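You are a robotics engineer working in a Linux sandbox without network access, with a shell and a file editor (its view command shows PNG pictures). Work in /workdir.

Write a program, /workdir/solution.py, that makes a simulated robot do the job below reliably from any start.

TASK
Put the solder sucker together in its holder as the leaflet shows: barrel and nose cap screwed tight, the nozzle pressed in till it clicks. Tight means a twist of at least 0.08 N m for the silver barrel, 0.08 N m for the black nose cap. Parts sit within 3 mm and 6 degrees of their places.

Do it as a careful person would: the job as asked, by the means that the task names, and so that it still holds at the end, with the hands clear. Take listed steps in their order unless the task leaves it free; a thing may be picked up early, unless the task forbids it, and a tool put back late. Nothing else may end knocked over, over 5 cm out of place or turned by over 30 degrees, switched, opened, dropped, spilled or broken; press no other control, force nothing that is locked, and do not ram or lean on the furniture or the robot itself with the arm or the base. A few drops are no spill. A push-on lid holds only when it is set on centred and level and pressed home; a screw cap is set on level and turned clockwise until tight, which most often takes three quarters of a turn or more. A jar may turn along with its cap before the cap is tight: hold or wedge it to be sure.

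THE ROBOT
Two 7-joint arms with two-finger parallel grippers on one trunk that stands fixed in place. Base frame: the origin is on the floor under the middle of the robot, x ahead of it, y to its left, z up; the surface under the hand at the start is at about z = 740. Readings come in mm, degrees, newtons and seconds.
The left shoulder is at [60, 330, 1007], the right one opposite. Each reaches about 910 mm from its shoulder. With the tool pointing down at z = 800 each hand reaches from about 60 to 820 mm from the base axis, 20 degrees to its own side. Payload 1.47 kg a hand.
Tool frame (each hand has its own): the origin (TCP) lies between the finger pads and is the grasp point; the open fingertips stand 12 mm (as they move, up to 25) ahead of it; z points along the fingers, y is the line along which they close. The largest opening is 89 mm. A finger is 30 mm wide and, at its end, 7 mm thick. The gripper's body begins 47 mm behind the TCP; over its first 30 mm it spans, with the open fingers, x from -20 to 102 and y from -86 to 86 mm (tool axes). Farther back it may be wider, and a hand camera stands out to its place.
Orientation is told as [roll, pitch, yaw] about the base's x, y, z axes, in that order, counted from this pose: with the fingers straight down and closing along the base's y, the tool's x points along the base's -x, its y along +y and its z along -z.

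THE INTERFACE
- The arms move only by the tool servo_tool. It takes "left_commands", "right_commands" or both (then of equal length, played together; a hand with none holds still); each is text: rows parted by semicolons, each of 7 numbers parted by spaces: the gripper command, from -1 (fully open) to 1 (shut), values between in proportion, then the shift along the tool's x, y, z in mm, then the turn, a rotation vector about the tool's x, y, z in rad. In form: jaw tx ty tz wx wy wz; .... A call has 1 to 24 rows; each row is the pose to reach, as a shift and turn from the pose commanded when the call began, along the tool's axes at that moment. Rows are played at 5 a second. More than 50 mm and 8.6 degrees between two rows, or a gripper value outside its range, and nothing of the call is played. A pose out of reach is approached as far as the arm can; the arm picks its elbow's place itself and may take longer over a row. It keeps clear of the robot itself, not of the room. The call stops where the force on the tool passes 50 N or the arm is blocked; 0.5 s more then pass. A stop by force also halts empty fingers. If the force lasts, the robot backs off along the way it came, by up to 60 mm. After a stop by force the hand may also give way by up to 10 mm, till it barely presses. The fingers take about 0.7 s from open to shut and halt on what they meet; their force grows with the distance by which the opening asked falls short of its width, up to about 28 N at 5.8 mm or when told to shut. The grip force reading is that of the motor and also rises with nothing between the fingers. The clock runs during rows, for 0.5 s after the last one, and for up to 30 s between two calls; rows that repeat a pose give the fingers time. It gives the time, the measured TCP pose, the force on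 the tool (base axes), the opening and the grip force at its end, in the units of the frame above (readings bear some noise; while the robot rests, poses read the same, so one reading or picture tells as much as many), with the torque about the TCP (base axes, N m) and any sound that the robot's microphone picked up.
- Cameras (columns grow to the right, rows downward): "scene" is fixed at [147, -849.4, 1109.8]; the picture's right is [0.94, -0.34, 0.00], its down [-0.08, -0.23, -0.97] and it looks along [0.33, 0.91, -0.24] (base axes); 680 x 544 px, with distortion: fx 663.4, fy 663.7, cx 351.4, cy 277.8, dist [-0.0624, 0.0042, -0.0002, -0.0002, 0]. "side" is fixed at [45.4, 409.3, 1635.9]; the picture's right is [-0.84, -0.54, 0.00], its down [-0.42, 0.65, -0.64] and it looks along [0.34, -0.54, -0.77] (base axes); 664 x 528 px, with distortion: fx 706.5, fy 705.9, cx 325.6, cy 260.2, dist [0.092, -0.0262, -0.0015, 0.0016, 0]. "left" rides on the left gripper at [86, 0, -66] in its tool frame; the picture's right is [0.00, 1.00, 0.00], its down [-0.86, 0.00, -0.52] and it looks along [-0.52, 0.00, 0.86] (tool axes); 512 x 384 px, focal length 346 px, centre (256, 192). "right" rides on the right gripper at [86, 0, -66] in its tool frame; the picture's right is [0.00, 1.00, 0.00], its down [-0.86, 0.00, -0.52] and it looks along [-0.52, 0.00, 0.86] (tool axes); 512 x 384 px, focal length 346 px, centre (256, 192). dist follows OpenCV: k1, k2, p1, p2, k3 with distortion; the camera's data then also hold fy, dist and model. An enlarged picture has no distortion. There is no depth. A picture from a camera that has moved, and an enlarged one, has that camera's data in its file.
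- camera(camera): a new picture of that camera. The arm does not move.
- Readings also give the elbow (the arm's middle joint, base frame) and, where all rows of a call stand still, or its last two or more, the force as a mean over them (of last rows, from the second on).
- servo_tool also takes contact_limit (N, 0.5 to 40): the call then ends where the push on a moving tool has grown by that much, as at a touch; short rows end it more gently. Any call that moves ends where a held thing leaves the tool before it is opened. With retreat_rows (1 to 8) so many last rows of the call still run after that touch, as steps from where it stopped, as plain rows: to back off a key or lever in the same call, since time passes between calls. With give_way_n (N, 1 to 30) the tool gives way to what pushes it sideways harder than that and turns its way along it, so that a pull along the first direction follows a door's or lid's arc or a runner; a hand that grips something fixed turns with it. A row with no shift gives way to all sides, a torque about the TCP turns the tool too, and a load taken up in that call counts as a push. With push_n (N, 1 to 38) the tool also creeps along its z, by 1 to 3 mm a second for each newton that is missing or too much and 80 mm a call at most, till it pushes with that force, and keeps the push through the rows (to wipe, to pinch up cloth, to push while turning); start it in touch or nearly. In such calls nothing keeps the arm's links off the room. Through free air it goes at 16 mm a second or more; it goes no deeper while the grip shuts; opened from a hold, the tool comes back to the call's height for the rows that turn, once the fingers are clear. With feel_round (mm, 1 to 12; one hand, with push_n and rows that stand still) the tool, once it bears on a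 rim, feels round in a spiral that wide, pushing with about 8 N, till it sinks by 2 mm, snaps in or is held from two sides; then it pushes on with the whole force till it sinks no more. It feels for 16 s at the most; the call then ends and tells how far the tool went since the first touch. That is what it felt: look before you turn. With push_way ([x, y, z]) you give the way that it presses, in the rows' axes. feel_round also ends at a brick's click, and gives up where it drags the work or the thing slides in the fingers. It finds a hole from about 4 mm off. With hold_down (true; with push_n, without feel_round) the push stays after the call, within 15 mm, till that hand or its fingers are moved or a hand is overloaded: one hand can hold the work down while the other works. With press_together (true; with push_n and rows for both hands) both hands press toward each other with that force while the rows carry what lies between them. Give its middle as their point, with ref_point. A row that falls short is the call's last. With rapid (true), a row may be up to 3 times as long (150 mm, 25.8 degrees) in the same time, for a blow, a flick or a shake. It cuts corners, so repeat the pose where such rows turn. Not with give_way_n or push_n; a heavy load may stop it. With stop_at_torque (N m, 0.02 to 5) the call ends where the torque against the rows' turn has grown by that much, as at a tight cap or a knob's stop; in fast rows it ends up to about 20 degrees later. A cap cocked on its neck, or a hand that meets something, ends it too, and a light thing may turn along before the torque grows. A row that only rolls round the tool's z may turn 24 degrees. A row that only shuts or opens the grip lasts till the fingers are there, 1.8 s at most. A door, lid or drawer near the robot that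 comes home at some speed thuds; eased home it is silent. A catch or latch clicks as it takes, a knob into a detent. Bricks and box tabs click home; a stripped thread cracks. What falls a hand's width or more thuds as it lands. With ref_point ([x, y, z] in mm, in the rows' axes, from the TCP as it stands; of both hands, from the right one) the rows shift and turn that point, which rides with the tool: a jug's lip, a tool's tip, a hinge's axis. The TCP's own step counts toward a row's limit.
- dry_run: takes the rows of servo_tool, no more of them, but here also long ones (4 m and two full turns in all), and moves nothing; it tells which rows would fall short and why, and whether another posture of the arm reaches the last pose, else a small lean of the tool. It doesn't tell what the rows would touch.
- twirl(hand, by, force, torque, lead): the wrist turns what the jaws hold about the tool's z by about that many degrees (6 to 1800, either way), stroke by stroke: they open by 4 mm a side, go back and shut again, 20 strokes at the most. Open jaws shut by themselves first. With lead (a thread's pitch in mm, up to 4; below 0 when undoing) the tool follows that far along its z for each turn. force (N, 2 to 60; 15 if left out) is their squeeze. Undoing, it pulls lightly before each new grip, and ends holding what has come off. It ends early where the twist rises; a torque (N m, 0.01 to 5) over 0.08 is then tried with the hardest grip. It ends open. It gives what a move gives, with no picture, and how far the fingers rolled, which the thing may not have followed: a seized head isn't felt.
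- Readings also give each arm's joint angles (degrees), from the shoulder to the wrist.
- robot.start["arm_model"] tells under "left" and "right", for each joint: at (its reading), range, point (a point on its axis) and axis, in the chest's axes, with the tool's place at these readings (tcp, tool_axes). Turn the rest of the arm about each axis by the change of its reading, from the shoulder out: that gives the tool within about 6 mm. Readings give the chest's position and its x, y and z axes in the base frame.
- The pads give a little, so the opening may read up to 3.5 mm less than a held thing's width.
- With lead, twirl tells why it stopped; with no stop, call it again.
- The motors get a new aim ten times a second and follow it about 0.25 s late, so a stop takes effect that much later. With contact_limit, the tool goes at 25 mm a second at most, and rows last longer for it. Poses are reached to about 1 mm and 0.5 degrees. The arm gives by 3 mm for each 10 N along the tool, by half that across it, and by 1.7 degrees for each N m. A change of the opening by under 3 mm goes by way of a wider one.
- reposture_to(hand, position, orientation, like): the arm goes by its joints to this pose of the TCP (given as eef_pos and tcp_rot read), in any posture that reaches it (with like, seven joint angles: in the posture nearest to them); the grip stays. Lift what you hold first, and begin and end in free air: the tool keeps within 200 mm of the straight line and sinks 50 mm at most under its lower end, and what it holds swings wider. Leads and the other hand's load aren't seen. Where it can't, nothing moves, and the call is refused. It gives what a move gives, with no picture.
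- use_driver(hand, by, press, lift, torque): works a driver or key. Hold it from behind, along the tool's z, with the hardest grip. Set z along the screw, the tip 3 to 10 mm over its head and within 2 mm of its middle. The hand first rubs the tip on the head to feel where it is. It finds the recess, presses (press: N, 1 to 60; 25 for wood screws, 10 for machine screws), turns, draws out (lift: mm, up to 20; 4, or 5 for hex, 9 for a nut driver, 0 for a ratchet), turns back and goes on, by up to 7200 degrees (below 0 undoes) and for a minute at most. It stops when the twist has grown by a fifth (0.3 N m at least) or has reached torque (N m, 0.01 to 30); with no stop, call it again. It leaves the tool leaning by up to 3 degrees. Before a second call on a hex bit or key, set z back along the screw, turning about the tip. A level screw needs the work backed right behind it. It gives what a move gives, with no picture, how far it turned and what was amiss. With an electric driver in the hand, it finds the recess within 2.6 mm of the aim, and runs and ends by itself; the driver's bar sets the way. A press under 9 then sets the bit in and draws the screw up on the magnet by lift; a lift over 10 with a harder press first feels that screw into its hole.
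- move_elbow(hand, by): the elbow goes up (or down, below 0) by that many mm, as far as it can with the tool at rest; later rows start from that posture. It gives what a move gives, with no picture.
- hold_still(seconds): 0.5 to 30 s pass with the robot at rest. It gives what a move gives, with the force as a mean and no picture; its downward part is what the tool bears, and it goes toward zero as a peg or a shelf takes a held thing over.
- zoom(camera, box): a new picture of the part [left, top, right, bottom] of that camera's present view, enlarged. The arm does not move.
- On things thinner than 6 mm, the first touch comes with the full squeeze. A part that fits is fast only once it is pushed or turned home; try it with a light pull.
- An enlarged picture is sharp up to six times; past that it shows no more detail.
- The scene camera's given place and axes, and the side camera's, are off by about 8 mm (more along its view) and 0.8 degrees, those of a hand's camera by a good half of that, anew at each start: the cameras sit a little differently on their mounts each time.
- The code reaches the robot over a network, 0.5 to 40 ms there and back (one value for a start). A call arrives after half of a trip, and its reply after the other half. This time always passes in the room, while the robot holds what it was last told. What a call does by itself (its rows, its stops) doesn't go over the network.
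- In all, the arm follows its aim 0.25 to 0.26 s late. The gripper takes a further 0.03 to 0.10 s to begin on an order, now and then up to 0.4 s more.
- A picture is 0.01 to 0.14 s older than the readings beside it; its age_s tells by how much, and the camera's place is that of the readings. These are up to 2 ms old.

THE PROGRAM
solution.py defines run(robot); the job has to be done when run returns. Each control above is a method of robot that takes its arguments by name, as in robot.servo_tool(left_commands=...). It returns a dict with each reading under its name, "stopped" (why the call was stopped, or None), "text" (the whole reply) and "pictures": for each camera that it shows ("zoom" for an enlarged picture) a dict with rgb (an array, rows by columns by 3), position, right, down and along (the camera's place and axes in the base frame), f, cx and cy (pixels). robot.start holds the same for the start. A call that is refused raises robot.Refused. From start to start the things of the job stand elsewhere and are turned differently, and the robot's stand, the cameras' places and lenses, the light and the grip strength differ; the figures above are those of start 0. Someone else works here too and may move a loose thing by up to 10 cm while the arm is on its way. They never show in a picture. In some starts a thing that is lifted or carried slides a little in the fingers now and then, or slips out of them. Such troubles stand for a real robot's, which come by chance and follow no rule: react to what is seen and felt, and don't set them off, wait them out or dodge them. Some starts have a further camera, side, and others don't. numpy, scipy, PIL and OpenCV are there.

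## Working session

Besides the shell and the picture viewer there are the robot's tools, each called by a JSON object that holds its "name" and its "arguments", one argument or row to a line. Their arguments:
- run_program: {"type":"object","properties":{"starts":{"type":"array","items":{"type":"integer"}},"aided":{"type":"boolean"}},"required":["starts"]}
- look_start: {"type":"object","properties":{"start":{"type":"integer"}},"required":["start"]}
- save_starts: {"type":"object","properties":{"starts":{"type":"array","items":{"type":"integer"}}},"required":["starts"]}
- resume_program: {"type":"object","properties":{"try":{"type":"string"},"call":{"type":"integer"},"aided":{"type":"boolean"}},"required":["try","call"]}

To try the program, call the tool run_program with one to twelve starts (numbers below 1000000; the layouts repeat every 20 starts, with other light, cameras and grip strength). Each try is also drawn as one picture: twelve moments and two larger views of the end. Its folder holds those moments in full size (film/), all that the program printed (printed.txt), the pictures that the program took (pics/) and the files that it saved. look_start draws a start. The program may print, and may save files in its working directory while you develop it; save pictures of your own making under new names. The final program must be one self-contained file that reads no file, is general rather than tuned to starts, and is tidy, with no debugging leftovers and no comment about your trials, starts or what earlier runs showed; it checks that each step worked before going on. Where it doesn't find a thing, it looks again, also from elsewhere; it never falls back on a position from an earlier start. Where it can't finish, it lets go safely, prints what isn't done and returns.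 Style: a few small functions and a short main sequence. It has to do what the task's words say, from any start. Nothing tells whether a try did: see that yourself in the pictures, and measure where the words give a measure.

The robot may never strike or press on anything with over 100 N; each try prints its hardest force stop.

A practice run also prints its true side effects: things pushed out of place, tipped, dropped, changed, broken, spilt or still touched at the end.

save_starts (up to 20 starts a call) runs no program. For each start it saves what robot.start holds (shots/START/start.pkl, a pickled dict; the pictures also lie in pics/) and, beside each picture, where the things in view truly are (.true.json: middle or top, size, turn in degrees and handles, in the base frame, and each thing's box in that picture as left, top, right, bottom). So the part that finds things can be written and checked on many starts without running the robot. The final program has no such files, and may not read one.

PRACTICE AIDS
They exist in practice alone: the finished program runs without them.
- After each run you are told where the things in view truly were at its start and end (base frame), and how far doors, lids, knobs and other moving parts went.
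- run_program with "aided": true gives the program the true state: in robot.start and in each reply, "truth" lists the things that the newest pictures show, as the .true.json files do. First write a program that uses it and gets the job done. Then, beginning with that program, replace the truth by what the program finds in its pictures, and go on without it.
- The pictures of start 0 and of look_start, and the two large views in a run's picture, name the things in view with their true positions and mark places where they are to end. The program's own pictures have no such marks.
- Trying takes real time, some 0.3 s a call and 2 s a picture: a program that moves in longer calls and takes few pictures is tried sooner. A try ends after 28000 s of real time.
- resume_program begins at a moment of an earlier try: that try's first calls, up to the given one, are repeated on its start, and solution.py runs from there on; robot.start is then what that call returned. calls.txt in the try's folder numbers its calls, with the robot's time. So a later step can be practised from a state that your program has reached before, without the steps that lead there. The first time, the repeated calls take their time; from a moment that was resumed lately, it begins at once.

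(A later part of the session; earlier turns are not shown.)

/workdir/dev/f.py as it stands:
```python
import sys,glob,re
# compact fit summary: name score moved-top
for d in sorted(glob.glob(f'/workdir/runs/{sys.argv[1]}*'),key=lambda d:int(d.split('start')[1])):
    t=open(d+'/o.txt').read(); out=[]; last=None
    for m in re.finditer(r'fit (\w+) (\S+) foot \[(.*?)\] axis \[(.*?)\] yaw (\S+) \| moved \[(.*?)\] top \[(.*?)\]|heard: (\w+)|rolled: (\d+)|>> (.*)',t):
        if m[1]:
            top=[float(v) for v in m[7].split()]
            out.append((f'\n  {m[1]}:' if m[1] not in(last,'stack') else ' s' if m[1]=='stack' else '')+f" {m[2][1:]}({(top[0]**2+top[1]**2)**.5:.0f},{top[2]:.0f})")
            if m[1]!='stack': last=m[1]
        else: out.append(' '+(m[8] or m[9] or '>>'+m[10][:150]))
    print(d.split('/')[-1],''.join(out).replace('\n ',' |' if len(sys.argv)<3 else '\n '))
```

{"name": "run_program", "arguments": {
  "starts": [42,46,47,50,52,55,56,57]
}}

```text
start 42: the program ran to its end; ended at 858 s after 486 calls; force stops 0; side effects: none; picture: runs/019_start42/film.png
truly, at the start (base frame, mm): blue sucker handle middle [544.0, 71.0, 789.0], turned -89.0 degrees; brass piston middle [543.0, 161.0, 783.0], turned -89.0 degrees; steel spring middle [284.0, -37.0, 760.0], turned -157.0 degrees; yellow filter middle [429.0, 162.0, 771.0], turned -89.0 degrees; silver barrel middle [554.0, -55.0, 777.0], turned -115.0 degrees; black nose cap middle [474.0, 97.0, 774.0], turned -3.0 degrees; white nozzle middle [431.0, 66.0, 774.0], turned -89.0 degrees; yellow taped transformer middle [375.0, -340.0, 754.0], turned -84.0 degrees; silver heat sink middle [495.0, -340.0, 750.0], turned -95.0 degrees; sucker parts block middle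 [488.0, 116.0, 753.0], turned -89.0 degrees; brown flat box left side middle [451.0, -426.0, 741.0], turned to 0.0 degrees (shut 90.0, open 0.0); brown flat box left front ear middle [357.0, -426.0, 741.0], turned to -0.0 degrees (shut 90.0, open 0.0); brown flat box left back ear middle [543.0, -426.0, 741.0], turned to 0.0 degrees (shut 90.0, open 0.0); leaflet middle [809.0, -62.0, 873.0], turned -92.0 degrees; brown flat box left lid wing middle [633.0, -436.0, 741.0], turned to 0.0 degrees (shut 90.0, open 0.0)
truly, at the end (base frame, mm): blue sucker handle middle [483.0, -50.0, 792.0], turned -91.0 degrees; brass piston middle [485.0, -50.0, 814.0], turned -89.0 degrees; steel spring middle [486.0, -49.0, 872.0], turned -172.0 degrees; yellow filter middle [485.0, -50.0, 897.0], turned -89.0 degrees; silver barrel middle [485.0, -50.0, 866.0], turned -116.0 degrees; black nose cap middle [485.0, -50.0, 903.0], turned -4.0 degrees; white nozzle middle [485.0, -50.0, 919.0], turned -89.0 degrees; yellow taped transformer middle [375.0, -340.0, 754.0], turned -84.0 degrees; silver heat sink middle [495.0, -340.0, 750.0], turned -95.0 degrees; brown flat box left side middle [451.0, -426.0, 741.0], turned to 0.0 degrees (shut 90.0, open 0.0); brown flat box left front ear middle [357.0, -426.0, 741.0], turned to -0.0 degrees (shut 90.0, open 0.0); brown flat box left back ear middle [543.0, -426.0, 741.0], turned to 0.0 degrees (shut 90.0, open 0.0); brown flat box middle [452.0, -540.0, 741.0], turned -90.0 degrees; brown flat box front wall middle [360.0, -540.0, 741.0], turned to -0.0 degrees (shut 90.0, open 0.0); brown flat box wall top middle [334.0, -540.0, 741.0], turned to -0.0 degrees (shut 90.0, open 0.0); brown flat box back wall middle [543.0, -540.0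, 741.0], turned to -0.0 degrees (shut 90.0, open 0.0)
truly, parts that move: brown flat box left side turns from 90 (shut) to 0 (open) degrees: 0 at the start, 0 to 0 on the way, 0 at the end; brown flat box left front ear turns from 90 (shut) to 0 (open) degrees: -0 at the start, -0 to -0 on the way, -0 at the end; brown flat box left back ear turns from 90 (shut) to 0 (open) degrees: 0 at the start, 0 to 0 on the way, 0 at the end; brown flat box left lid wing turns from 90 (shut) to 0 (open) degrees: 0 at the start, 0 to 0 on the way, 0 at the end; brown flat box front wall turns from 90 (shut) to 0 (open) degrees: -0 at the start, -0 to -0 on the way, -0 at the end; brown flat box wall top turns from 90 (shut) to 0 (open) degrees: -0 at the start, -0 to -0 on the way, -0 at the end; brown flat box back wall turns from 90 (shut) to 0 (open) degrees: -0 at the start, -0 to -0 on the way, -0 at the end

start 46: the program ran to its end; ended at 889 s after 486 calls; force stops 0; side effects: none; picture: runs/019_start46/film.png
truly, at the start (base frame, mm): blue sucker handle middle [550.0, 69.0, 789.0], turned -87.0 degrees; brass piston middle [546.0, 160.0, 783.0], turned -87.0 degrees; steel spring middle [304.0, -14.0, 760.0], turned 129.0 degrees; yellow filter middle [503.0, 170.0, 771.0], turned -75.0 degrees; silver barrel middle [645.0, -95.0, 777.0], turned -87.0 degrees; black nose cap middle [472.0, 91.0, 774.0], turned -13.0 degrees; white nozzle middle [438.0, 61.0, 774.0], turned -87.0 degrees; sucker parts block middle [493.0, 112.0, 753.0], turned -87.0 degrees; silver heat sink middle [495.0, -340.0, 750.0], turned -95.0 degrees; yellow taped transformer middle [375.0, -340.0, 754.0], turned -84.0 degrees; brown flat box left side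 middle [451.0, -426.0, 741.0], turned to 0.0 degrees (shut 90.0, open 0.0); brown flat box left back ear middle [543.0, -426.0, 741.0], turned to 0.0 degrees (shut 90.0, open 0.0); brown flat box left lid wing middle [633.0, -436.0, 741.0], turned to 0.0 degrees (shut 90.0, open 0.0); brown flat box middle [452.0, -540.0, 741.0], turned -90.0 degrees; brown flat box back wall middle [543.0, -540.0, 741.0], turned to -0.0 degrees (shut 90.0, open 0.0); brown flat box front wall middle [360.0, -540.0, 741.0], turned to -0.0 degrees (shut 90.0, open 0.0)
truly, at the end (base frame, mm): blue sucker handle middle [484.0, -50.0, 792.0], turned -91.0 degrees; brass piston middle [484.0, -50.0, 814.0], turned -86.0 degrees; steel spring middle [485.0, -50.0, 872.0], turned 144.0 degrees; yellow filter middle [485.0, -50.0, 897.0], turned -78.0 degrees; silver barrel middle [485.0, -50.0, 866.0], turned -88.0 degrees; black nose cap middle [485.0, -50.0, 903.0], turned -29.0 degrees; white nozzle middle [485.0, -50.0, 919.0], turned -86.0 degrees; yellow taped transformer middle [375.0, -340.0, 754.0], turned -84.0 degrees; silver heat sink middle [495.0, -340.0, 750.0], turned -95.0 degrees; brown flat box left side middle [451.0, -426.0, 741.0], turned to 0.0 degrees (shut 90.0, open 0.0); brown flat box left front ear middle [357.0, -426.0, 741.0], turned to -0.0 degrees (shut 90.0, open 0.0); brown flat box left back ear middle [543.0, -426.0, 741.0], turned to 0.0 degrees (shut 90.0, open 0.0); brown flat box middle [452.0, -540.0, 741.0], turned -90.0 degrees; brown flat box front wall middle [360.0, -540.0, 741.0], turned to -0.0 degrees (shut 90.0, open 0.0); brown flat box wall top middle [334.0, -540.0, 741.0], turned to -0.0 degrees (shut 90.0, open 0.0); brown flat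 box back wall middle [543.0, -540.0, 741.0], turned to -0.0 degrees (shut 90.0, open 0.0)
truly, parts that move: brown flat box left side turns from 90 (shut) to 0 (open) degrees: 0 at the start, 0 to 0 on the way, 0 at the end; brown flat box left back ear turns from 90 (shut) to 0 (open) degrees: 0 at the start, 0 to 0 on the way, 0 at the end; brown flat box left lid wing turns from 90 (shut) to 0 (open) degrees: 0 at the start, 0 to 0 on the way, 0 at the end; brown flat box back wall turns from 90 (shut) to 0 (open) degrees: -0 at the start, -0 to -0 on the way, -0 at the end; brown flat box front wall turns from 90 (shut) to 0 (open) degrees: -0 at the start, -0 to -0 on the way, -0 at the end; brown flat box wall top turns from 90 (shut) to 0 (open) degrees: -0 at the start, -0 to -0 on the way, -0 at the end; brown flat box inner wall turns from 90 (shut) to 0 (open) degrees: 0 at the start, 0 to 0 on the way, 0 at the end; brown flat box left front ear turns from 90 (shut) to 0 (open) degrees: -0 at the start, -0 to -0 on the way, -0 at the end

start 47: the program ran to its end; ended at 918 s after 535 calls; force stops 0; side effects: none; picture: runs/019_start47/film.png
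truly, at the start (base frame, mm): blue sucker handle middle [600.0, -71.0, 789.0], turned -94.0 degrees; brass piston middle [608.0, 19.0, 783.0], turned -94.0 degrees; steel spring middle [612.0, -187.0, 760.0], turned -61.0 degrees; yellow filter middle [503.0, 5.0, 771.0], turned 161.0 degrees; silver barrel middle [355.0, -174.0, 777.0], turned 27.0 degrees; black nose cap middle [546.0, 19.0, 774.0], turned 74.0 degrees; white nozzle middle [488.0, -65.0, 774.0], turned -94.0 degrees; sucker parts block middle [549.0, -21.0, 753.0], turned -94.0 degrees; yellow taped transformer middle [375.0, -490.0, 754.0], turned -84.0 degrees; silver heat sink middle [495.0, -490.0, 750.0], turned -95.0 degrees
truly, at the end (base frame, mm): blue sucker handle middle [484.0, -200.0, 792.0], turned -91.0 degrees; brass piston middle [485.0, -200.0, 814.0], turned -97.0 degrees; steel spring middle [484.0, -200.0, 872.0], turned -32.0 degrees; yellow filter middle [485.0, -200.0, 897.0], turned 161.0 degrees; silver barrel middle [485.0, -200.0, 866.0], turned 27.0 degrees; black nose cap middle [485.0, -200.0, 903.0], turned 81.0 degrees; white nozzle middle [485.0, -200.0, 919.0], turned -94.0 degrees; yellow taped transformer middle [375.0, -490.0, 754.0], turned -84.0 degrees; silver heat sink middle [495.0, -490.0, 750.0], turned -95.0 degrees; brown flat box left side middle [452.0, -576.0, 741.0], turned to 0.0 degrees (shut 90.0, open 0.0); brown flat box left front ear middle [357.0, -576.0, 741.0], turned to -0.0 degrees (shut 90.0, open 0.0); brown flat box left back ear middle [543.0, -576.0, 741.0], turned to 0.0 degrees (shut 90.0, open 0.0)
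truly, parts that move: brown flat box left side turns from 90 (shut) to 0 (open) degrees: 0 at the start, 0 to 0 on the way, 0 at the end; brown flat box left front ear turns from 90 (shut) to 0 (open) degrees: -0 at the start, -0 to -0 on the way, -0 at the end; brown flat box left back ear turns from 90 (shut) to 0 (open) degrees: 0 at the start, 0 to 0 on the way, 0 at the end; brown flat box left lid wing turns from 90 (shut) to 0 (open) degrees: 0 at the start, 0 to 0 on the way, 0 at the end
Trying again: the fingers closed to 0.0 mm on the cap

start 50: the program ran to its end; ended at 1020 s after 646 calls; force stops 0; side effects: none; picture: runs/019_start50/film.png
truly, at the start (base frame, mm): blue sucker handle middle [512.0, 17.0, 789.0], turned -108.0 degrees; brass piston middle [541.0, 103.0, 783.0], turned -108.0 degrees; steel spring middle [346.0, 87.0, 760.0], turned 62.0 degrees; yellow filter middle [458.0, 83.0, 771.0], turned 141.0 degrees; silver barrel middle [268.0, 64.0, 777.0], turned -149.0 degrees; black nose cap middle [419.0, 95.0, 774.0], turned -108.0 degrees; white nozzle middle [405.0, 50.0, 774.0], turned -108.0 degrees; sucker parts block middle [475.0, 78.0, 753.0], turned -108.0 degrees; leaflet middle [710.0, -149.0, 873.0], turned -89.0 degrees; silver heat sink middle [445.0, -390.0, 750.0], turned -95.0 degrees; yellow taped transformer middle [325.0, -390.0, 754.0], turned -84.0 degrees
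truly, at the end (base frame, mm): blue sucker handle middle [434.0, -100.0, 792.0], turned -91.0 degrees; brass piston middle [435.0, -100.0, 814.0], turned -109.0 degrees; steel spring middle [435.0, -99.0, 872.0], turned 66.0 degrees; yellow filter middle [435.0, -100.0, 897.0], turned 154.0 degrees; silver barrel middle [435.0, -100.0, 866.0], turned -149.0 degrees; black nose cap middle [435.0, -100.0, 903.0], turned -137.0 degrees; white nozzle middle [435.0, -100.0, 919.0], turned -107.0 degrees; silver heat sink middle [445.0, -390.0, 750.0], turned -95.0 degrees; yellow taped transformer middle [325.0, -390.0, 754.0], turned -84.0 degrees; brown flat box left side middle [401.0, -476.0, 741.0], turned to 0.0 degrees (shut 90.0, open 0.0); brown flat box left back ear middle [492.0, -476.0, 741.0], turned to 0.0 degrees (shut 90.0, open 0.0); brown flat box left front ear middle [307.0, -476.0, 741.0], turned to -0.0 degrees (shut 90.0, open 0.0); brown flat box left lid wing middle [582.0, -486.0, 741.0], turned to 0.0 degrees (shut 90.0, open 0.0); brown flat box middle [401.0, -590.0, 741.0], turned -90.0 degrees; brown flat box back wall middle [493.0, -590.0, 741.0], turned to -0.0 degrees (shut 90.0, open 0.0); leaflet middle [710.0, -149.0, 873.0], turned -89.0 degrees
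truly, parts that move: brown flat box left side turns from 90 (shut) to 0 (open) degrees: 0 at the start, 0 to 0 on the way, 0 at the end; brown flat box left back ear turns from 90 (shut) to 0 (open) degrees: 0 at the start, 0 to 0 on the way, 0 at the end; brown flat box left front ear turns from 90 (shut) to 0 (open) degrees: -0 at the start, -0 to -0 on the way, -0 at the end; brown flat box left lid wing turns from 90 (shut) to 0 (open) degrees: 0 at the start, 0 to 0 on the way, 0 at the end; brown flat box back wall turns from 90 (shut) to 0 (open) degrees: -0 at the start, -0 to -0 on the way, -0 at the end; brown flat box front wall turns from 90 (shut) to 0 (open) degrees: -0 at the start, -0 to -0 on the way, -0 at the end

start 52: the program ran to its end; ended at 913 s after 503 calls; force stops 0; side effects: none; picture: runs/019_start52/film.png
truly, at the start (base frame, mm): blue sucker handle middle [603.0, -14.0, 789.0], turned -115.0 degrees; brass piston middle [643.0, 67.0, 783.0], turned -115.0 degrees; steel spring middle [673.0, 56.0, 760.0], turned -43.0 degrees; yellow filter middle [541.0, 119.0, 771.0], turned -115.0 degrees; silver barrel middle [430.0, -36.0, 777.0], turned 35.0 degrees; black nose cap middle [586.0, 78.0, 774.0], turned 3.0 degrees; white nozzle middle [500.0, 32.0, 774.0], turned -115.0 degrees; sucker parts block middle [573.0, 51.0, 753.0], turned -115.0 degrees; yellow taped transformer middle [425.0, -440.0, 754.0], turned -84.0 degrees; silver heat sink middle [545.0, -440.0, 750.0], turned -95.0 degrees
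truly, at the end (base frame, mm): blue sucker handle middle [534.0, -150.0, 792.0], turned -91.0 degrees; brass piston middle [535.0, -149.0, 814.0], turned -116.0 degrees; steel spring middle [535.0, -150.0, 872.0], turned -51.0 degrees; yellow filter middle [535.0, -149.0, 897.0], turned -122.0 degrees; silver barrel middle [535.0, -150.0, 866.0], turned 34.0 degrees; black nose cap middle [535.0, -150.0, 903.0], turned 21.0 degrees; white nozzle middle [535.0, -150.0, 919.0], turned -116.0 degrees; yellow taped transformer middle [425.0, -440.0, 754.0], turned -84.0 degrees; silver heat sink middle [545.0, -440.0, 750.0], turned -95.0 degrees; brown flat box left front ear middle [407.0, -526.0, 741.0], turned to -0.0 degrees (shut 90.0, open 0.0); brown flat box left side middle [502.0, -526.0, 741.0], turned to 0.0 degrees (shut 90.0, open 0.0); brown flat box left back ear middle [593.0, -526.0, 741.0], turned to 0.0 degrees (shut 90.0, open 0.0)
truly, parts that move: brown flat box left front ear turns from 90 (shut) to 0 (open) degrees: -0 at the start, -0 to -0 on the way, -0 at the end; brown flat box left side turns from 90 (shut) to 0 (open) degrees: 0 at the start, 0 to 0 on the way, 0 at the end; brown flat box left back ear turns from 90 (shut) to 0 (open) degrees: 0 at the start, 0 to 0 on the way, 0 at the end; brown flat box left lid wing turns from 90 (shut) to 0 (open) degrees: 0 at the start, 0 to 0 on the way, 0 at the end; brown flat box front wall turns from 90 (shut) to 0 (open) degrees: -0 at the start, -0 to -0 on the way, -0 at the end; brown flat box wall top turns from 90 (shut) to 0 (open) degrees: -0 at the start, -0 to -0 on the way, -0 at the end; brown flat box inner wall turns from 90 (shut) to 0 (open) degrees: 0 at the start, 0 to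 0 on the way, 0 at the end; brown flat box back wall turns from 90 (shut) to 0 (open) degrees: -0 at the start, -0 to -0 on the way, -0 at the end

start 55: the program ran to its end; ended at 82 s after 69 calls; force stops 0; side effects: none; picture: runs/019_start55/film.png
truly, at the start (base frame, mm): blue sucker handle middle [560.0, 94.0, 789.0], turned -119.0 degrees; brass piston middle [605.0, 172.0, 783.0], turned -119.0 degrees; steel spring middle [429.0, -31.0, 760.0], turned -87.0 degrees; yellow filter middle [531.0, 204.0, 771.0], turned -83.0 degrees; silver barrel middle [404.0, 43.0, 777.0], turned -89.0 degrees; black nose cap middle [493.0, 175.0, 774.0], turned -74.0 degrees; white nozzle middle [461.0, 147.0, 774.0], turned -119.0 degrees; sucker parts block middle [535.0, 161.0, 753.0], turned -119.0 degrees; silver heat sink middle [495.0, -340.0, 750.0], turned -95.0 degrees; yellow taped transformer middle [375.0, -340.0, 754.0], turned -84.0 degrees; leaflet middle [802.0, 53.0, 873.0], turned -86.0 degrees; brown flat box left side middle [451.0, -426.0, 741.0], turned to 0.0 degrees (shut 90.0, open 0.0); brown flat box left back ear middle [542.0, -426.0, 741.0], turned to 0.0 degrees (shut 90.0, open 0.0); brown flat box left front ear middle [357.0, -426.0, 741.0], turned to -0.0 degrees (shut 90.0, open 0.0)
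truly, at the end (base frame, mm): blue sucker handle middle [560.0, 94.0, 789.0], turned -119.0 degrees; brass piston middle [605.0, 172.0, 783.0], turned -119.0 degrees; steel spring middle [429.0, -31.0, 760.0], turned -87.0 degrees; yellow filter middle [531.0, 204.0, 771.0], turned -83.0 degrees; silver barrel middle [404.0, 43.0, 777.0], turned -89.0 degrees; black nose cap middle [493.0, 175.0, 774.0], turned -74.0 degrees; white nozzle middle [461.0, 147.0, 774.0], turned -119.0 degrees; yellow taped transformer middle [375.0, -340.0, 754.0], turned -84.0 degrees; silver heat sink middle [495.0, -340.0, 750.0], turned -95.0 degrees; brown flat box left side middle [451.0, -426.0, 741.0], turned to 0.0 degrees (shut 90.0, open 0.0); brown flat box left front ear middle [357.0, -426.0, 741.0], turned to -0.0 degrees (shut 90.0, open 0.0); brown flat box left back ear middle [542.0, -426.0, 741.0], turned to 0.0 degrees (shut 90.0, open 0.0); brown flat box middle [451.0, -540.0, 741.0], turned -90.0 degrees; brown flat box front wall middle [360.0, -540.0, 741.0], turned to -0.0 degrees (shut 90.0, open 0.0); brown flat box wall top middle [334.0, -540.0, 741.0], turned to -0.0 degrees (shut 90.0, open 0.0); sucker parts block middle [535.0, 161.0, 753.0], turned -119.0 degrees
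truly, parts that move: brown flat box left side turns from 90 (shut) to 0 (open) degrees: 0 at the start, 0 to 0 on the way, 0 at the end; brown flat box left back ear turns from 90 (shut) to 0 (open) degrees: 0 at the start, 0 to 0 on the way, 0 at the end; brown flat box left front ear turns from 90 (shut) to 0 (open) degrees: -0 at the start, -0 to -0 on the way, -0 at the end; brown flat box front wall turns from 90 (shut) to 0 (open) degrees: -0 at the start, -0 to -0 on the way, -0 at the end; brown flat box wall top turns from 90 (shut) to 0 (open) degrees: -0 at the start, -0 to -0 on the way, -0 at the end
Not put in: handle, piston, barrel, spring, filter, cap, nozzle; the right hand did not get to [484. 186. 880.]: out of reach

start 56: the program ran to its end; ended at 940 s after 542 calls; force stops 0; side effects: none; picture: runs/019_start56/film.png
truly, at the start (base frame, mm): blue sucker handle middle [528.0, 45.0, 789.0], turned -89.0 degrees; brass piston middle [527.0, 135.0, 783.0], turned -89.0 degrees; steel spring middle [598.0, 172.0, 760.0], turned -86.0 degrees; yellow filter middle [421.0, 116.0, 771.0], turned 77.0 degrees; silver barrel middle [281.0, 164.0, 777.0], turned 74.0 degrees; black nose cap middle [468.0, 34.0, 774.0], turned -108.0 degrees; white nozzle middle [415.0, 41.0, 774.0], turned -89.0 degrees; sucker parts block middle [472.0, 90.0, 753.0], turned -89.0 degrees; silver heat sink middle [445.0, -340.0, 750.0], turned -95.0 degrees; yellow taped transformer middle [325.0, -340.0, 754.0], turned -84.0 degrees; leaflet middle [736.0, 65.0, 873.0], turned -92.0 degrees; brown flat box left back ear middle [492.0, -426.0, 741.0], turned to 0.0 degrees (shut 90.0, open 0.0); brown flat box left side middle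 [401.0, -426.0, 741.0], turned to 0.0 degrees (shut 90.0, open 0.0); brown flat box left front ear middle [307.0, -426.0, 741.0], turned to -0.0 degrees (shut 90.0, open 0.0); brown flat box left lid wing middle [582.0, -436.0, 741.0], turned to 0.0 degrees (shut 90.0, open 0.0)
truly, at the end (base frame, mm): blue sucker handle middle [433.0, -50.0, 792.0], turned -91.0 degrees; brass piston middle [435.0, -50.0, 814.0], turned -89.0 degrees; steel spring middle [435.0, -51.0, 872.0], turned -76.0 degrees; yellow filter middle [434.0, -50.0, 897.0], turned 78.0 degrees; silver barrel middle [435.0, -50.0, 866.0], turned 74.0 degrees; black nose cap middle [435.0, -50.0, 903.0], turned -93.0 degrees; white nozzle middle [435.0, -50.0, 919.0], turned -89.0 degrees; silver heat sink middle [445.0, -340.0, 750.0], turned -95.0 degrees; yellow taped transformer middle [325.0, -340.0, 754.0], turned -84.0 degrees; brown flat box left side middle [401.0, -426.0, 741.0], turned to 0.0 degrees (shut 90.0, open 0.0); brown flat box left back ear middle [492.0, -426.0, 741.0], turned to 0.0 degrees (shut 90.0, open 0.0); brown flat box left front ear middle [307.0, -426.0, 741.0], turned to -0.0 degrees (shut 90.0, open 0.0); brown flat box left lid wing middle [582.0, -436.0, 741.0], turned to 0.0 degrees (shut 90.0, open 0.0); brown flat box middle [401.0, -540.0, 741.0], turned -90.0 degrees; brown flat box back wall middle [493.0, -540.0, 741.0], turned to -0.0 degrees (shut 90.0, open 0.0); brown flat box front wall middle [310.0, -540.0, 741.0], turned to -0.0 degrees (shut 90.0, open 0.0)
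truly, parts that move: brown flat box left back ear turns from 90 (shut) to 0 (open) degrees: 0 at the start, 0 to 0 on the way, 0 at the end; brown flat box left side turns from 90 (shut) to 0 (open) degrees: 0 at the start, 0 to 0 on the way, 0 at the end; brown flat box left front ear turns from 90 (shut) to 0 (open) degrees: -0 at the start, -0 to -0 on the way, -0 at the end; brown flat box left lid wing turns from 90 (shut) to 0 (open) degrees: 0 at the start, 0 to 0 on the way, 0 at the end; brown flat box back wall turns from 90 (shut) to 0 (open) degrees: -0 at the start, -0 to -0 on the way, -0 at the end; brown flat box front wall turns from 90 (shut) to 0 (open) degrees: -0 at the start, -0 to -0 on the way, -0 at the end

start 57: the program ran to its end; ended at 923 s after 537 calls; force stops 1, the hardest at 50 N; side effects: none; picture: runs/019_start57/film.png
truly, at the start (base frame, mm): blue sucker handle middle [602.0, 59.0, 789.0], turned -91.0 degrees; brass piston middle [605.0, 149.0, 783.0], turned -91.0 degrees; steel spring middle [436.0, -50.0, 760.0], turned -83.0 degrees; yellow filter middle [561.0, 47.0, 771.0], turned -147.0 degrees; silver barrel middle [683.0, 45.0, 777.0], turned -163.0 degrees; black nose cap middle [508.0, 144.0, 774.0], turned 95.0 degrees; white nozzle middle [490.0, 59.0, 774.0], turned -91.0 degrees; yellow taped transformer middle [425.0, -340.0, 754.0], turned -84.0 degrees; sucker parts block middle [549.0, 106.0, 753.0], turned -91.0 degrees; silver heat sink middle [545.0, -340.0, 750.0], turned -95.0 degrees; brown flat box left side middle [501.0, -426.0, 741.0], turned to 0.0 degrees (shut 90.0, open 0.0); brown flat box left front ear middle [407.0, -426.0, 741.0], turned to -0.0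 degrees (shut 90.0, open 0.0); brown flat box left back ear middle [593.0, -426.0, 741.0], turned to 0.0 degrees (shut 90.0, open 0.0); leaflet middle [815.0, 19.0, 873.0], turned -92.0 degrees; brown flat box left lid wing middle [683.0, -436.0, 741.0], turned to 0.0 degrees (shut 90.0, open 0.0)
truly, at the end (base frame, mm): blue sucker handle middle [533.0, -50.0, 792.0], turned -90.0 degrees; brass piston middle [534.0, -50.0, 814.0], turned -94.0 degrees; steel spring middle [535.0, -49.0, 872.0], turned -75.0 degrees; yellow filter middle [535.0, -50.0, 897.0], turned -149.0 degrees; silver barrel middle [535.0, -50.0, 866.0], turned -164.0 degrees; black nose cap middle [535.0, -50.0, 903.0], turned 95.0 degrees; white nozzle middle [478.0, -431.0, 749.0], turned -130.0 degrees; yellow taped transformer middle [425.0, -340.0, 754.0], turned -84.0 degrees; brown flat box left front ear middle [407.0, -426.0, 741.0], turned to 0.0 degrees (shut 90.0, open 0.0); silver heat sink middle [545.0, -340.0, 750.0], turned -95.0 degrees; brown flat box left side middle [501.0, -426.0, 741.0], turned to -0.0 degrees (shut 90.0, open 0.0); brown flat box left back ear middle [593.0, -426.0, 741.0], turned to 0.0 degrees (shut 90.0, open 0.0); brown flat box front wall middle [410.0, -540.0, 741.0], turned to -0.0 degrees (shut 90.0, open 0.0); brown flat box wall top middle [384.0, -540.0, 741.0], turned to 0.0 degrees (shut 90.0, open 0.0); brown flat box inner wall middle [358.0, -540.0, 741.0], turned to 0.0 degrees (shut 90.0, open 0.0); brown flat box middle [502.0, -540.0, 741.0], turned -90.0 degrees
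truly, parts that move: brown flat box left side turns from 90 (shut) to 0 (open) degrees: 0 at the start, 0 to 0 on the way, -0 at the end; brown flat box left front ear turns from 90 (shut) to 0 (open) degrees: -0 at the start, -0 to -0 on the way, 0 at the end; brown flat box left back ear turns from 90 (shut) to 0 (open) degrees: 0 at the start, 0 to 0 on the way, 0 at the end; brown flat box left lid wing turns from 90 (shut) to 0 (open) degrees: 0 at the start, 0 to 0 on the way, 0 at the end; brown flat box front wall turns from 90 (shut) to 0 (open) degrees: -0 at the start, -0 to -0 on the way, -0 at the end; brown flat box wall top turns from 90 (shut) to 0 (open) degrees: -0 at the start, -0 to -0 on the way, 0 at the end; brown flat box inner wall turns from 90 (shut) to 0 (open) degrees: 0 at the start, 0 to 0 on the way, 0 at the end
Trying again: the nozzle is not in the fingers
Not put in: nozzle; row 1 steps farther than a row can; nothing moved
```

```bash
cd /workdir/runs; python ../dev/f.py 019; echo; grep -A14 "fit cap" 019_start47/o.txt | head -n 14 | grep -v "^\[" | cut -c1-250; echo; grep -v "^\[" 019_start50/o.txt | head -n 14 | cut -c1-200; echo;  tail -n 12 019_start55/c.txt | cut -c1-330
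```

```text
019_start42  | holder: .40(0,-1) | handle: .45(0,-0) .39(1,2) .37(0,0) | piston: .40(1,-0) .45(1,-1) s .41(0,0) .43(0,-0) | barrel: .44(0,-1) .43(1,0) s .38(0,0) 1081 .41(1,-0) | spring: .39(0,-1) .33(1,1) s .45(1,-0) s .46(3,-10) | filter: .39(1,-1) .35(1,-1) s .48(0,-0) s .38(1,1) | cap: .35(0,-1) .32(1,-0) s .46(1,0) 1091 .36(1,-0) | nozzle: .45(2,-1) .25(1,1) s .46(0,0) snap .36(1,0)
019_start46  | holder: .42(1,0) | handle: .42(0,0) .37(0,1) .37(1,-0) | piston: .35(2,-0) .46(1,0) s .41(1,0) .42(2,-0) | barrel: .46(1,-0) .43(0,0) s .38(1,-0) 1090 .46(2,-0) | spring: .44(1,0) .34(1,0) s .44(2,0) s .42(2,-6) | filter: .21(2,0) .46(1,0) .30(0,-0) s .46(0,-0) s .34(1,1) | cap: .50(1,0) .35(0,0) s .47(0,-0) 1091 .45(0,-0) | nozzle: .44(1,0) .26(0,-0) s .48(0,0) snap .36(0,0)
019_start47  | holder: .38(1,0) | handle: .42(0,-0) .40(1,2) .38(1,-0) | piston: .41(1,-0) .47(1,1) s .36(0,0) .41(0,-0) | barrel: .50(1,-0) .46(1,0) s .38(0,0) 1091 .46(1,-1) | spring: .36(2,0) .34(1,-0) s .44(1,-0) s .41(2,-6) | filter: .45(1,-0) .36(0,1) s .46(0,-0) s .36(1,1) | cap: .44(1,1) >>Trying again: the fingers closed to 0.0 mm on the cap .47(1,0) .45(1,0) s .45(0,0) 1091 .41(0,0) | nozzle: .42(0,0) .27(1,1) s .46(0,0) snap .43(0,0)
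019_start50  | holder: .36(1,-0) | handle: .42(0,-0) .35(1,1) .34(1,-0) .35(0,-0) .38(0,-0) | piston: .42(0,0) .46(1,-1) s .40(0,0) .41(1,-1) | barrel: .50(0,-1) .44(2,0) s .37(0,-0) 1075 .44(1,1) | spring: .35(1,0) .31(0,-0) s .46(1,0) s .43(1,-8) | filter: .47(1,-0) .39(1,-1) s .47(0,-0) s .37(1,1) | cap: .49(0,0) .45(0,-1) s .48(0,0) 1075 .40(0,-0) | nozzle: .47(1,0) .26(1,0) s .50(0,-0) snap .31(1,1)
019_start52  | holder: .43(1,0) | handle: .40(0,-0) .35(1,2) .41(1,0) | piston: .38(1,-0) .49(1,0) s .42(1,-1) .40(0,0) | barrel: .46(2,-0) .47(2,1) s .41(0,1) 1084 .48(1,-0) | spring: .36(1,0) .37(0,0) s .48(1,-0) s .42(1,-6) | filter: .46(1,-0) .40(0,-0) s .50(0,0) s .34(1,1) | cap: .46(2,0) .38(1,0) s .45(1,-0) 1091 .44(1,0) | nozzle: .46(1,0) .23(1,-0) s .48(1,0) snap .41(0,1)
019_start55  >>Not put in: handle, piston, barrel, spring, filter, cap, nozzle; the right hand did not get to [484. 186. 880.]: out of reach
019_start56  | holder: .38(1,-0) | handle: .42(0,-0) .38(1,2) .41(0,1) | piston: .43(1,-1) .48(1,2) s .40(1,1) .42(1,-0) | barrel: .47(1,-1) .46(1,1) s .38(0,0) 1102 .47(1,-1) | spring: .41(1,1) .33(1,-1) s .47(2,-1) s .46(2,-7) | filter: .51(0,-1) .30(0,1) s .48(1,1) s .37(2,0) | cap: .08(5,-0) .02(4,-0) .23(4,-0) >>Trying again: the right hand did not get to [423. -50. 798.]: stopped in row 1 (right hand): the force on the tool changed by as much as was asked; th .44(1,0) .36(0,0) s .48(0,-0) 1091 .43(0,0) | nozzle: .49(1,-1) .26(1,1) s .49(1,0) snap .42(0,0)
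019_start57  | holder: .40(1,0) | handle: .44(2,0) .35(1,1) .37(1,-0) | piston: .40(3,0) .47(1,-0) s .38(0,-0) .41(0,-0) | barrel: .46(3,-0) .50(1,1) s .39(1,0) 1093 .50(1,-0) | spring: .40(2,-0) .32(1,0) s .43(0,-0) s .41(1,-6) | filter: .52(1,-0) .38(0,-0) s .48(0,0) s .34(1,0) | cap: .47(2,0) .42(1,-1) s .46(0,-0) .39(1,0) s .48(0,0) 1091 .34(1,-0) | nozzle: .48(3,0) .18(3,-6) s .47(1,-0) .10(0,1) >>Trying again: the nozzle is not in the fingers >>Not put in: nozzle; row 1 steps farther than a row can; nothing moved thud

  fit cap 0.44 foot [545.43  18.61 766.81] axis [0. 0.] yaw 0.0 | moved [-1.07  0.61  0.81] top [-1.07  0.61  0.81] pics [41, 42]
>> Trying again: the fingers closed to 0.0 mm on the cap
  search cap [(0.38, 533, -50, 766), (0.22, 539, -54, 740), (0.11, 562, -26, 740), (0.11, 554, -27, 766)]
  search nozzle [(0.19, 488, -66, 760), (0.09, 232, -46, 760), (0.08, 482, -231, 760), (0.08, 706, -254, 760)]
  loose {'cap': [533, -50, 766], 'nozzle': [488, -66, 760]}
  fit cap 0.47 foot [531.87 -49.27 766.38] axis [0. 0.] yaw 0.0 | moved [-1.13  0.23  0.38] top [-1.13  0.23  0.38] pics [43, 44]
  fit cap 0.45 foot [ 485.61 -198.93  919.58] axis [ 0.95 -0.06] yaw 0.0 | moved [0.49 0.25 0.  ] top [0.78 0.12 0.  ] pics [45, 46]
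  fit stack 0.45 foot [ 484.96 -200.2   748.2 ] axis [0.14 0.18] yaw -1.4 | moved [-0.68  0.04  0.09] top [ 0.17 -0.12  0.09] pics [47, 48]
  fit cap 0.41 foot [ 485.17 -199.92  895.36] axis [-1.01  0.45] yaw -0.8 | moved [-0.13 -0.17  0.15] top [-0.46 -0.1   0.15] pics [49, 50]
  fit nozzle 0.42 foot [487.95 -65.98 760.11] axis [0.19 0.3 ] yaw -0.0 | moved [-0.05  0.02  0.11] top [0.04 0.16 0.11] pics [51, 52]
  fit nozzle 0.27 foot [ 486.09 -199.16  929.32] axis [-1.18 -0.18] yaw 4.0 | moved [0.34 0.76 0.72] top [-0.08  0.57  0.71] pics [53, 54]
  fit stack 0.46 foot [ 485.26 -200.63  748.38] axis [0.09 0.22] yaw -0.6 | moved [ 0.32 -0.42  0.18] top [ 0.18 -0.3   0.18] pics [55, 56]

  search nozzle [(0.2, 410, 45, 760), (0.11, 569, 108, 760), (0.11, 438, 290, 760), (0.1, 438, -64, 760)]
  calib left [410.  45. 788.] [404.67  49.88 787.94] [0.67 2.94 1.51]
  calib right [404.67  49.88 787.94] [404.82  49.87 787.88] [ 9.48  0.55 -6.15]
  search holder [(0.37, 436, -100, 740), (0.13, 434, -68, 740), (0.11, 436, -165, 740), (0.1, 623, -86, 740)]
  fit holder 0.36 foot [ 434.77 -100.03  739.83] axis [0. 0.] yaw -0.7 | moved [-0.73  0.47 -0.17] top [-0.73  0.47 -0.17] pics [1, 2, 3]
  search handle [(0.25, 514, 16, 745), (0.04, 622, -220, 745), (0.03, 502, 0, 745), (0.03, 640, -225, 745)]
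  search piston [(0.28, 540, 102, 745), (0.09, 494, 21, 745), (0.09, 456, 92, 745), (0.07, 528, 33, 745)]
  search barrel [(0.33, 268, 64, 740), (0.21, 514, 18, 766), (0.18, 514, 15, 740), (0.17, 479, 81, 740)]
  search spring [(0.3, 346, 87, 740), (0.2, 348, 87, 766), (0.09, 650, -69, 766), (0.09, 730, -258, 740)]
  search filter [(0.37, 458, 82, 766), (0.16, 460, 87, 740), (0.1, 498, 22, 766), (0.1, 536, 16, 740)]
  search cap [(0.4, 419, 96, 766), (0.2, 419, 96, 740), (0.16, 431, -99, 766), (0.14, 431, -112, 740)]
  search nozzle [(0.16, 404, 50, 760), (0.11, 436, 294, 760), (0.1, 563, 114, 760), (0.09, 515, -4, 760)]
  loose {'handle': [514, 16, 745], 'piston': [540, 102, 745], 'barrel': [268, 64, 740], 'spring': [346, 87, 740], 'filter': [458, 82, 766], 'cap': [419, 96, 766], 'nozzle': [404, 50, 760]}
  fit handle 0.42 foot [514.03  16.78 744.65] axis [-0.03  0.2 ] yaw -16.6 | moved [ 0.05  0.1  -0.04] top [ 0.02 -0.01 -0.04] pics [4, 5]

#53 t59.6 servo_tool right n16 {} -> [457.1, 145.7, 914.9] [-0.3, 0.1, 0.2] F[0.1, 1.1, -1.4] T[0.02, -0.01, 0.01] gap 89.0 0.2  [13.1, 45.1, 55.8, 79.4, -37.4, 75.2, -109.6]
#54 t60.7 servo_tool right n3 {} -> [461.8, 147.4, 918.2] [0.1, 0.3, 0.2] F[-0.2, 0.0, 0.5] T[0.03, -0.04, 0.0] gap 89.0 0.0  [13.4, 45.7, 55.7, 78.0, -37.2, 75.7, -110.3]
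#56 t62.1 servo_tool right n4 {} -> [452.8, 88.8, 878.8] [0.2, -0.1, -0.3] F[0.2, 0.3, -0.1] T[0.0, -0.01, 0.03] gap 89.0 0.0  [0.2, 40.0, 59.2, 97.2, -37.6, 64.8, -109.4]
#58 t63.7 servo_tool right n5 {} -> [473.0, 201.1, 877.5] [-0.2, -0.2, 0.2] F[0.3, -0.2, 0.4] T[-0.01, -0.03, 0.04] gap 89.0 0.0  [26.1, 56.6, 50.0, 61.8, -41.2, 77.8, -110.2]
#60 t66.5 servo_tool right n11 {} -> [463.8, 145.4, 959.5] [-0.3, -0.1, -59.9] F[0.7, 0.7, 0.1] T[0.01, -0.02, 0.0] gap 89.0 0.2  [19.2, 39.9, 47.0, 73.5, -28.5, 78.7, -55.2]
#62 t69.5 servo_tool right n12 {} -> [444.8, 116.5, 881.8] [-0.1, 20.2, -120.0] F[-0.5, 0.0, 0.6] T[0.01, -0.01, -0.02] gap 89.0 0.1  [10.9, 21.6, 38.9, 116.9, -18.4, 27.2, 0.5]
#64 t71.8 servo_tool right n8 {} -> [478.6, 179.9, 881.1] [0.2, -11.8, -120.1] F[1.0, -1.3, 0.6] T[0.01, 0.01, -0.03] gap 89.0 0.1  [48.1, 70.9, 20.8, 18.8, -20.9, 103.2, -5.4]
#65 t72.5 servo_tool right n3 {} -> [477.8, 180.1, 880.4] [0.1, -11.9, -120.0] F[0.5, -0.2, 0.1] T[0.0, 0.0, -0.04] gap 89.0 0.1  [48.2, 71.0, 20.9, 18.7, -20.9, 103.2, -5.4]
#66 t73.2 servo_tool right n3 {} -> [477.8, 180.1, 880.3] [0.1, -11.9, -120.0] F[0.4, 0.2, 0.1] T[0.02, 0.03, 0.01] gap 89.0 0.1  [48.2, 71.0, 20.9, 18.7, -20.9, 103.2, -5.4]
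#67 t74.1 servo_tool right n7 {} -> [476.0, 179.2, 891.8] [0.1, -11.8, -120.0] F[0.3, 0.8, 0.7] T[-0.01, -0.01, -0.01] gap 89.0 0.1  [47.8, 69.0, 20.8, 20.6, -20.6, 103.3, -5.1]
#68 t78.4 servo_tool right n17 {} -> [431.3, -360.3, 1100.9] [-0.1, 0.0, -45.0] F[0.0, 0.6, 1.4] T[0.01, -0.01, 0.02] gap 89.0 0.0  [2.5, -20.2, -5.7, 115.0, -2.1, 85.2, -137.6]
#69 t81.7 reposture_to right n1 {'position': [430.0, -360.0, 1100.0], 'orientation': [0, 0, -45]} -> [429.7, -359.9, 1100.3] [0.0, -0.1, -45.0] F[-0.1, 0.6, 0.9] T[-0.02, 0.0, 0.0] gap 89.0 0.1  [-106.9, 43.3, 129.3, 113.1, -32.3, 96.5, -107.6]
```

```bash
cd /workdir/runs; tail -n 26 019_start57/c.txt | cut -c1-400; tail -n 12 019_start57/o.txt | cut -c1-300
```

```text
#509 t889.1 servo_tool right n3 {} -> [537.1, -50.0, 953.0] [2.4, -4.3, 0.0] F[0.5, 0.9, -0.2] T[0.01, 0.0, 0.03] gap 12.0 28.0  [-104.7, -19.2, 129.4, 104.0, 17.3, 59.7, -161.4]
#510 t890.2 servo_tool right n3 {} -> [536.6, -51.3, 953.1] [2.4, -4.3, 0.0] F[-0.7, -0.4, -0.8] T[0.02, 0.02, 0.0] gap 12.0 27.9  [-104.6, -19.0, 129.3, 104.2, 17.2, 59.6, -161.4]
#511 t891.4 servo_tool right n3 {} -> [536.6, -51.3, 952.0] [2.4, -4.3, 0.0] F[-1.2, 0.3, 0.1] T[-0.01, 0.03, 0.03] gap 12.0 27.7  [-104.6, -19.0, 129.3, 104.4, 17.3, 59.4, -161.5]
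#512 t892.5 servo_tool right n3 {} -> [536.7, -51.1, 950.7] [2.4, -4.3, 0.0] F[0.6, -0.6, 0.0] T[0.03, -0.01, -0.02] gap 12.0 28.2  [-104.7, -19.2, 129.3, 104.4, 17.4, 59.3, -161.6]
#513 t893.7 servo_tool right n3 {} -> [537.0, -51.1, 948.7] [2.4, -4.3, 0.0] F[-0.3, 0.2, -0.4] T[0.01, 0.01, -0.01] gap 12.0 28.4  [-104.7, -19.3, 129.4, 104.6, 17.6, 59.0, -161.7]
#514 t894.8 servo_tool right n3 {} -> [536.3, -50.2, 946.8] [2.4, -4.3, 0.0] F[0.3, -0.6, 0.2] T[-0.03, -0.02, 0.01] gap 12.0 28.2  [-104.6, -19.5, 129.4, 104.8, 17.7, 58.7, -161.7]
#515 t895.9 servo_tool right n3 {} -> [536.9, -51.1, 945.4] [2.4, -4.3, 0.0] F[-0.5, 0.3, 1.7] T[-0.01, 0.0, 0.0] gap 12.0 27.9  [-104.7, -19.5, 129.4, 104.9, 17.8, 58.5, -161.9]
#516 t897.1 servo_tool right n3 {} -> [538.0, -50.7, 945.2] [2.6, -4.5, -0.1] F[0.2, 0.4, 6.8] T[0.01, 0.01, 0.01] gap 12.0 27.9  [-104.7, -19.6, 129.4, 104.9, 18.1, 58.3, -162.0]
#517 t898.2 servo_tool right n3 {} -> [537.4, -50.4, 945.1] [2.7, -4.8, -0.1] F[0.1, 0.4, 11.0] T[0.02, -0.04, 0.0] gap 12.0 27.7  [-104.4, -19.4, 129.3, 105.4, 18.0, 57.7, -161.9]
#518 t899.4 servo_tool right n3 {} -> [537.3, -50.7, 945.0] [2.8, -4.9, -0.1] F[1.0, -0.3, 14.4] T[0.03, -0.03, 0.01] gap 12.0 27.9  [-104.3, -19.2, 129.2, 105.7, 17.9, 57.4, -161.9]
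#519 t900.5 servo_tool right n3 {} -> [537.2, -50.5, 944.7] [3.0, -5.1, -0.1] F[-0.9, 0.3, 18.0] T[0.02, -0.06, 0.0] gap 12.0 27.5  [-104.0, -19.1, 129.0, 106.0, 18.0, 56.9, -161.9]
#520 t901.6 servo_tool right n3 {} -> [534.4, -51.1, 938.4] [2.9, -4.8, 0.0] F[-2.6, -0.1, 15.8] T[0.03, 0.03, 0.0] gap 12.0 28.2  [-103.9, -19.2, 129.2, 106.8, 18.2, 56.4, -162.1]
#521 t902.8 servo_tool right n3 {} -> [532.9, -53.1, 939.3] [2.4, -4.3, 0.0] F[-0.2, 0.1, 1.1] T[0.04, 0.02, -0.01] gap 12.0 27.9  [-103.7, -19.1, 128.8, 106.6, 17.8, 57.4, -161.9]
#522 t903.9 servo_tool right n3 {} -> [534.2, -51.0, 948.1] [2.6, -4.7, -0.1] F[0.2, -0.1, -0.5] T[0.0, -0.01, -0.05] gap 12.0 28.0  [-103.3, -18.6, 128.4, 105.8, 17.4, 58.0, -161.4]
#523 t905.1 servo_tool right n3 {} -> [535.9, -49.8, 967.8] [2.5, -4.4, 0.0] F[0.3, -0.9, -0.5] T[-0.02, 0.02, 0.01] gap 12.0 27.4  [-103.1, -18.3, 127.6, 102.9, 16.8, 61.6, -161.0]
#524 t906.2 servo_tool left n3 {} -> [535.3, 113.6, 976.8] [0.2, -52.7, -90.1] F[0.0, -0.5, -0.8] T[0.0, 0.01, 0.02] gap 88.4 0.0  [38.5, 8.2, -34.5, 118.8, 64.3, 68.7, 60.9]
#527 t907.8 servo_tool right n3 {} -> [536.0, -50.1, 976.6] [2.5, -4.4, 0.0] F[0.0, -0.5, 0.9] T[0.01, -0.04, 0.0] gap 12.0 28.0  [-102.9, -17.9, 127.1, 101.9, 16.3, 62.8, -160.8]
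#528 t909.3 servo_tool right n5 {} -> [490.6, 59.1, 974.2] [-0.4, 0.1, 0.4] F[0.8, 0.0, -0.4] T[-0.01, -0.02, 0.0] gap 12.0 28.2  [-102.3, -28.3, 133.9, 86.8, 20.6, 74.0, -151.1]
#529 t911.0 servo_tool right n6 {'contact_limit': 3} -> [491.6, 58.5, 956.8] [-0.3, 0.1, 0.4] F[-0.5, -1.2, 0.7] T[0.12, -0.02, 0.01] gap 12.0 27.9 stopped in row 1 (right hand): the force on the tool changed by as much as was asked (hand on the other arm); the commanded pose now lies on the row's line, as far along as the tool got [-101.9, -29.2, 133.7, 88.9, 21.6, 71.5, -151.9]
#531 t912.4 servo_tool left n5 {} -> [535.6, 118.5, 1040.0] [3.3, -51.2, -93.2] F[0.4, 1.4, -1.0] T[0.52, -0.22, -0.18] gap 88.4 0.0 stops so far: 1, the hardest at 50 N stopped in row 5 (right hand): the force on the tool passed its limit at 50 N (the readings are from after the stop) (hand on the other arm); the commanded pose is now the measured one [37.7, 2.0, -33.3, 115.1, 57.1, 70.0, 68.5]
#532 t915.1 servo_tool left n11 {} -> [427.0, 449.3, 1099.2] [-0.5, -30.0, -89.5] F[-0.2, 0.3, 0.0] T[-0.02, -0.03, 0.0] gap 88.4 0.1 stops so far: 1, the hardest at 50 N [20.8, -11.1, -49.2, 105.2, 18.2, 96.2, 63.3]
#533 t915.9 reposture_to left n1 {'position': [430.0, 450.0, 1100.0], 'orientation': [0, -30, -90]} -> [429.5, 450.3, 1100.1] [0.0, -29.8, -90.3] F[0.1, 0.8, 0.6] T[-0.03, -0.02, 0.01] gap 88.4 0.0 stops so far: 1, the hardest at 50 N [20.9, -10.5, -49.4, 104.6, 18.3, 96.3, 62.5]
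#534 t917.2 servo_tool right n4 {} -> [500.2, 55.3, 1061.1] [4.6, -1.2, 0.1] F[-0.2, 1.2, -1.0] T[0.04, 0.03, 0.0] gap 12.0 27.6 stops so far: 1, the hardest at 50 N [-103.2, -25.3, 130.3, 77.8, 22.6, 82.2, -152.1]
#535 t920.4 servo_tool right n13 {} -> [432.7, -358.0, 1101.4] [-0.1, -0.1, -44.7] F[1.2, -0.3, -0.1] T[-0.02, 0.0, -0.02] gap 12.0 28.0 stops so far: 1, the hardest at 50 N [-117.2, 35.0, 132.6, 113.4, -25.1, 91.8, -115.0]
#536 t922.3 servo_tool right n4 {} -> [432.8, -357.8, 1101.4] [-0.1, -0.1, -45.1] F[0.1, -0.4, -0.8] T[0.0, -0.01, 0.01] gap 88.4 0.1 heard: thud stops so far: 1, the hardest at 50 N [-117.2, 34.9, 132.6, 113.4, -25.1, 91.7, -114.6]
#537 t923.3 reposture_to right n1 {'position': [430.0, -360.0, 1100.0], 'orientation': [0, 0, -45]} -> [429.8, -359.7, 1100.0] [-0.1, -0.1, -45.1] F[0.4, 0.1, -0.3] T[-0.03, 0.02, 0.0] gap 88.4 0.1 stops so far: 1, the hardest at 50 N [-107.5, 42.8, 129.5, 113.3, -32.0, 96.2, -107.9]
[-0.6 -0.4] 8.2 [0. 0. 0.]; [ 0.1 -0.2] 4.5 [ 0.1  0.2 -0.1]; [ 0.1 -0.2] 2.3 [ 0.1 -0.1 -0.1]; [ 0.2 -0.2] 0.2 [ 0.  -0.2 -0. ]; [ 0.2 -0.3] -0.7 [-0.2  0.2  0.1]; [-0.  -0.2] -2.8 [-0.2 -0.5  0.2]; [-0.2  0.4] -4.7 [-0.2  0.3  0.5]; #468 t823.5 twirl right n1 {'by': 1260, 'force': 20, 'torque': 0.
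  fit cap 0.34 foot [535.1  -49.48 894.83] axis [-0.47 -0.59] yaw -1.4 | moved [ 1.   -0.2  -0.01] top [ 0.94 -0.41 -0.02] pics [51, 52]
  fit nozzle 0.48 foot [489.51  58.35 760.05] axis [0.1  0.14] yaw -0.0 | moved [1.51 2.85 0.05] top [1.56 2.92 0.05] pics [53, 54]
  fit nozzle 0.18 foot [529.28 -49.12 921.07] axis [3.93 2.61] yaw -0.5 | moved [-4.53 -0.48 -5.66] top [-2.52  0.73 -5.76] pics [55, 56]
  fit stack 0.47 foot [535.34 -49.89 747.53] axis [-0.21  0.03] yaw -0.4 | moved [ 0.57 -0.23 -0.31] top [ 0.72 -0.56 -0.31] pics [57, 58]
[-0.9 -0.4] 7.5 [0. 0. 0.]; [0.5 0.6] 3.8 [0.2 0.4 0.3]; [0.5 0.9] 1.6 [-0.2 -0.1 -0.5]; [ 0.  -0.4] 1.7 [ 0.2  0.  -0.3]; [ 0.  -0.4] 0.6 [-0.3  0.3 -0.3]; [ 0.1 -0.2] -0.7 [ 0.3 -0.3  0. ]; [ 0.4 -0.2] -2.7 [ 0.1 -0.  -0. ]; [-0.3  0.7] -4.6 [0.1 0.  0.2]; [ 0.3 -0.2] -6.0 [-0.   0.3  1.9]; [1.6 0
>> Trying again: the nozzle is not in the fingers
#529 t911.0 servo_tool right n6 {'contact_limit': 3} -> [491.6, 58.5, 956.8] [-0.3, 0.1, 0.4] F[-0.5, -1.2, 0.7] T[0.12, -0.02, 0.01] gap 12.0 27.9 stopped in row 1 (right hand): the force on the tool changed by as much as was asked (hand on the other arm); the commanded pose now lies on the row's l
>> Not put in: nozzle; row 1 steps farther than a row can; nothing moved
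#531 t912.4 servo_tool left n5 {} -> [535.6, 118.5, 1040.0] [3.3, -51.2, -93.2] F[0.4, 1.4, -1.0] T[0.52, -0.22, -0.18] gap 88.4 0.0 stops so far: 1, the hardest at 50 N stopped in row 5 (right hand): the force on the tool passed its limit at 50 N (the readings are from after the stop) (hand on the 
#536 t922.3 servo_tool right n4 {} -> [432.8, -357.8, 1101.4] [-0.1, -0.1, -45.1] F[0.1, -0.4, -0.8] T[0.0, -0.01, 0.01] gap 88.4 0.1 heard: thud stops so far: 1, the hardest at 50 N
real 614 calls 537 rss 254
```

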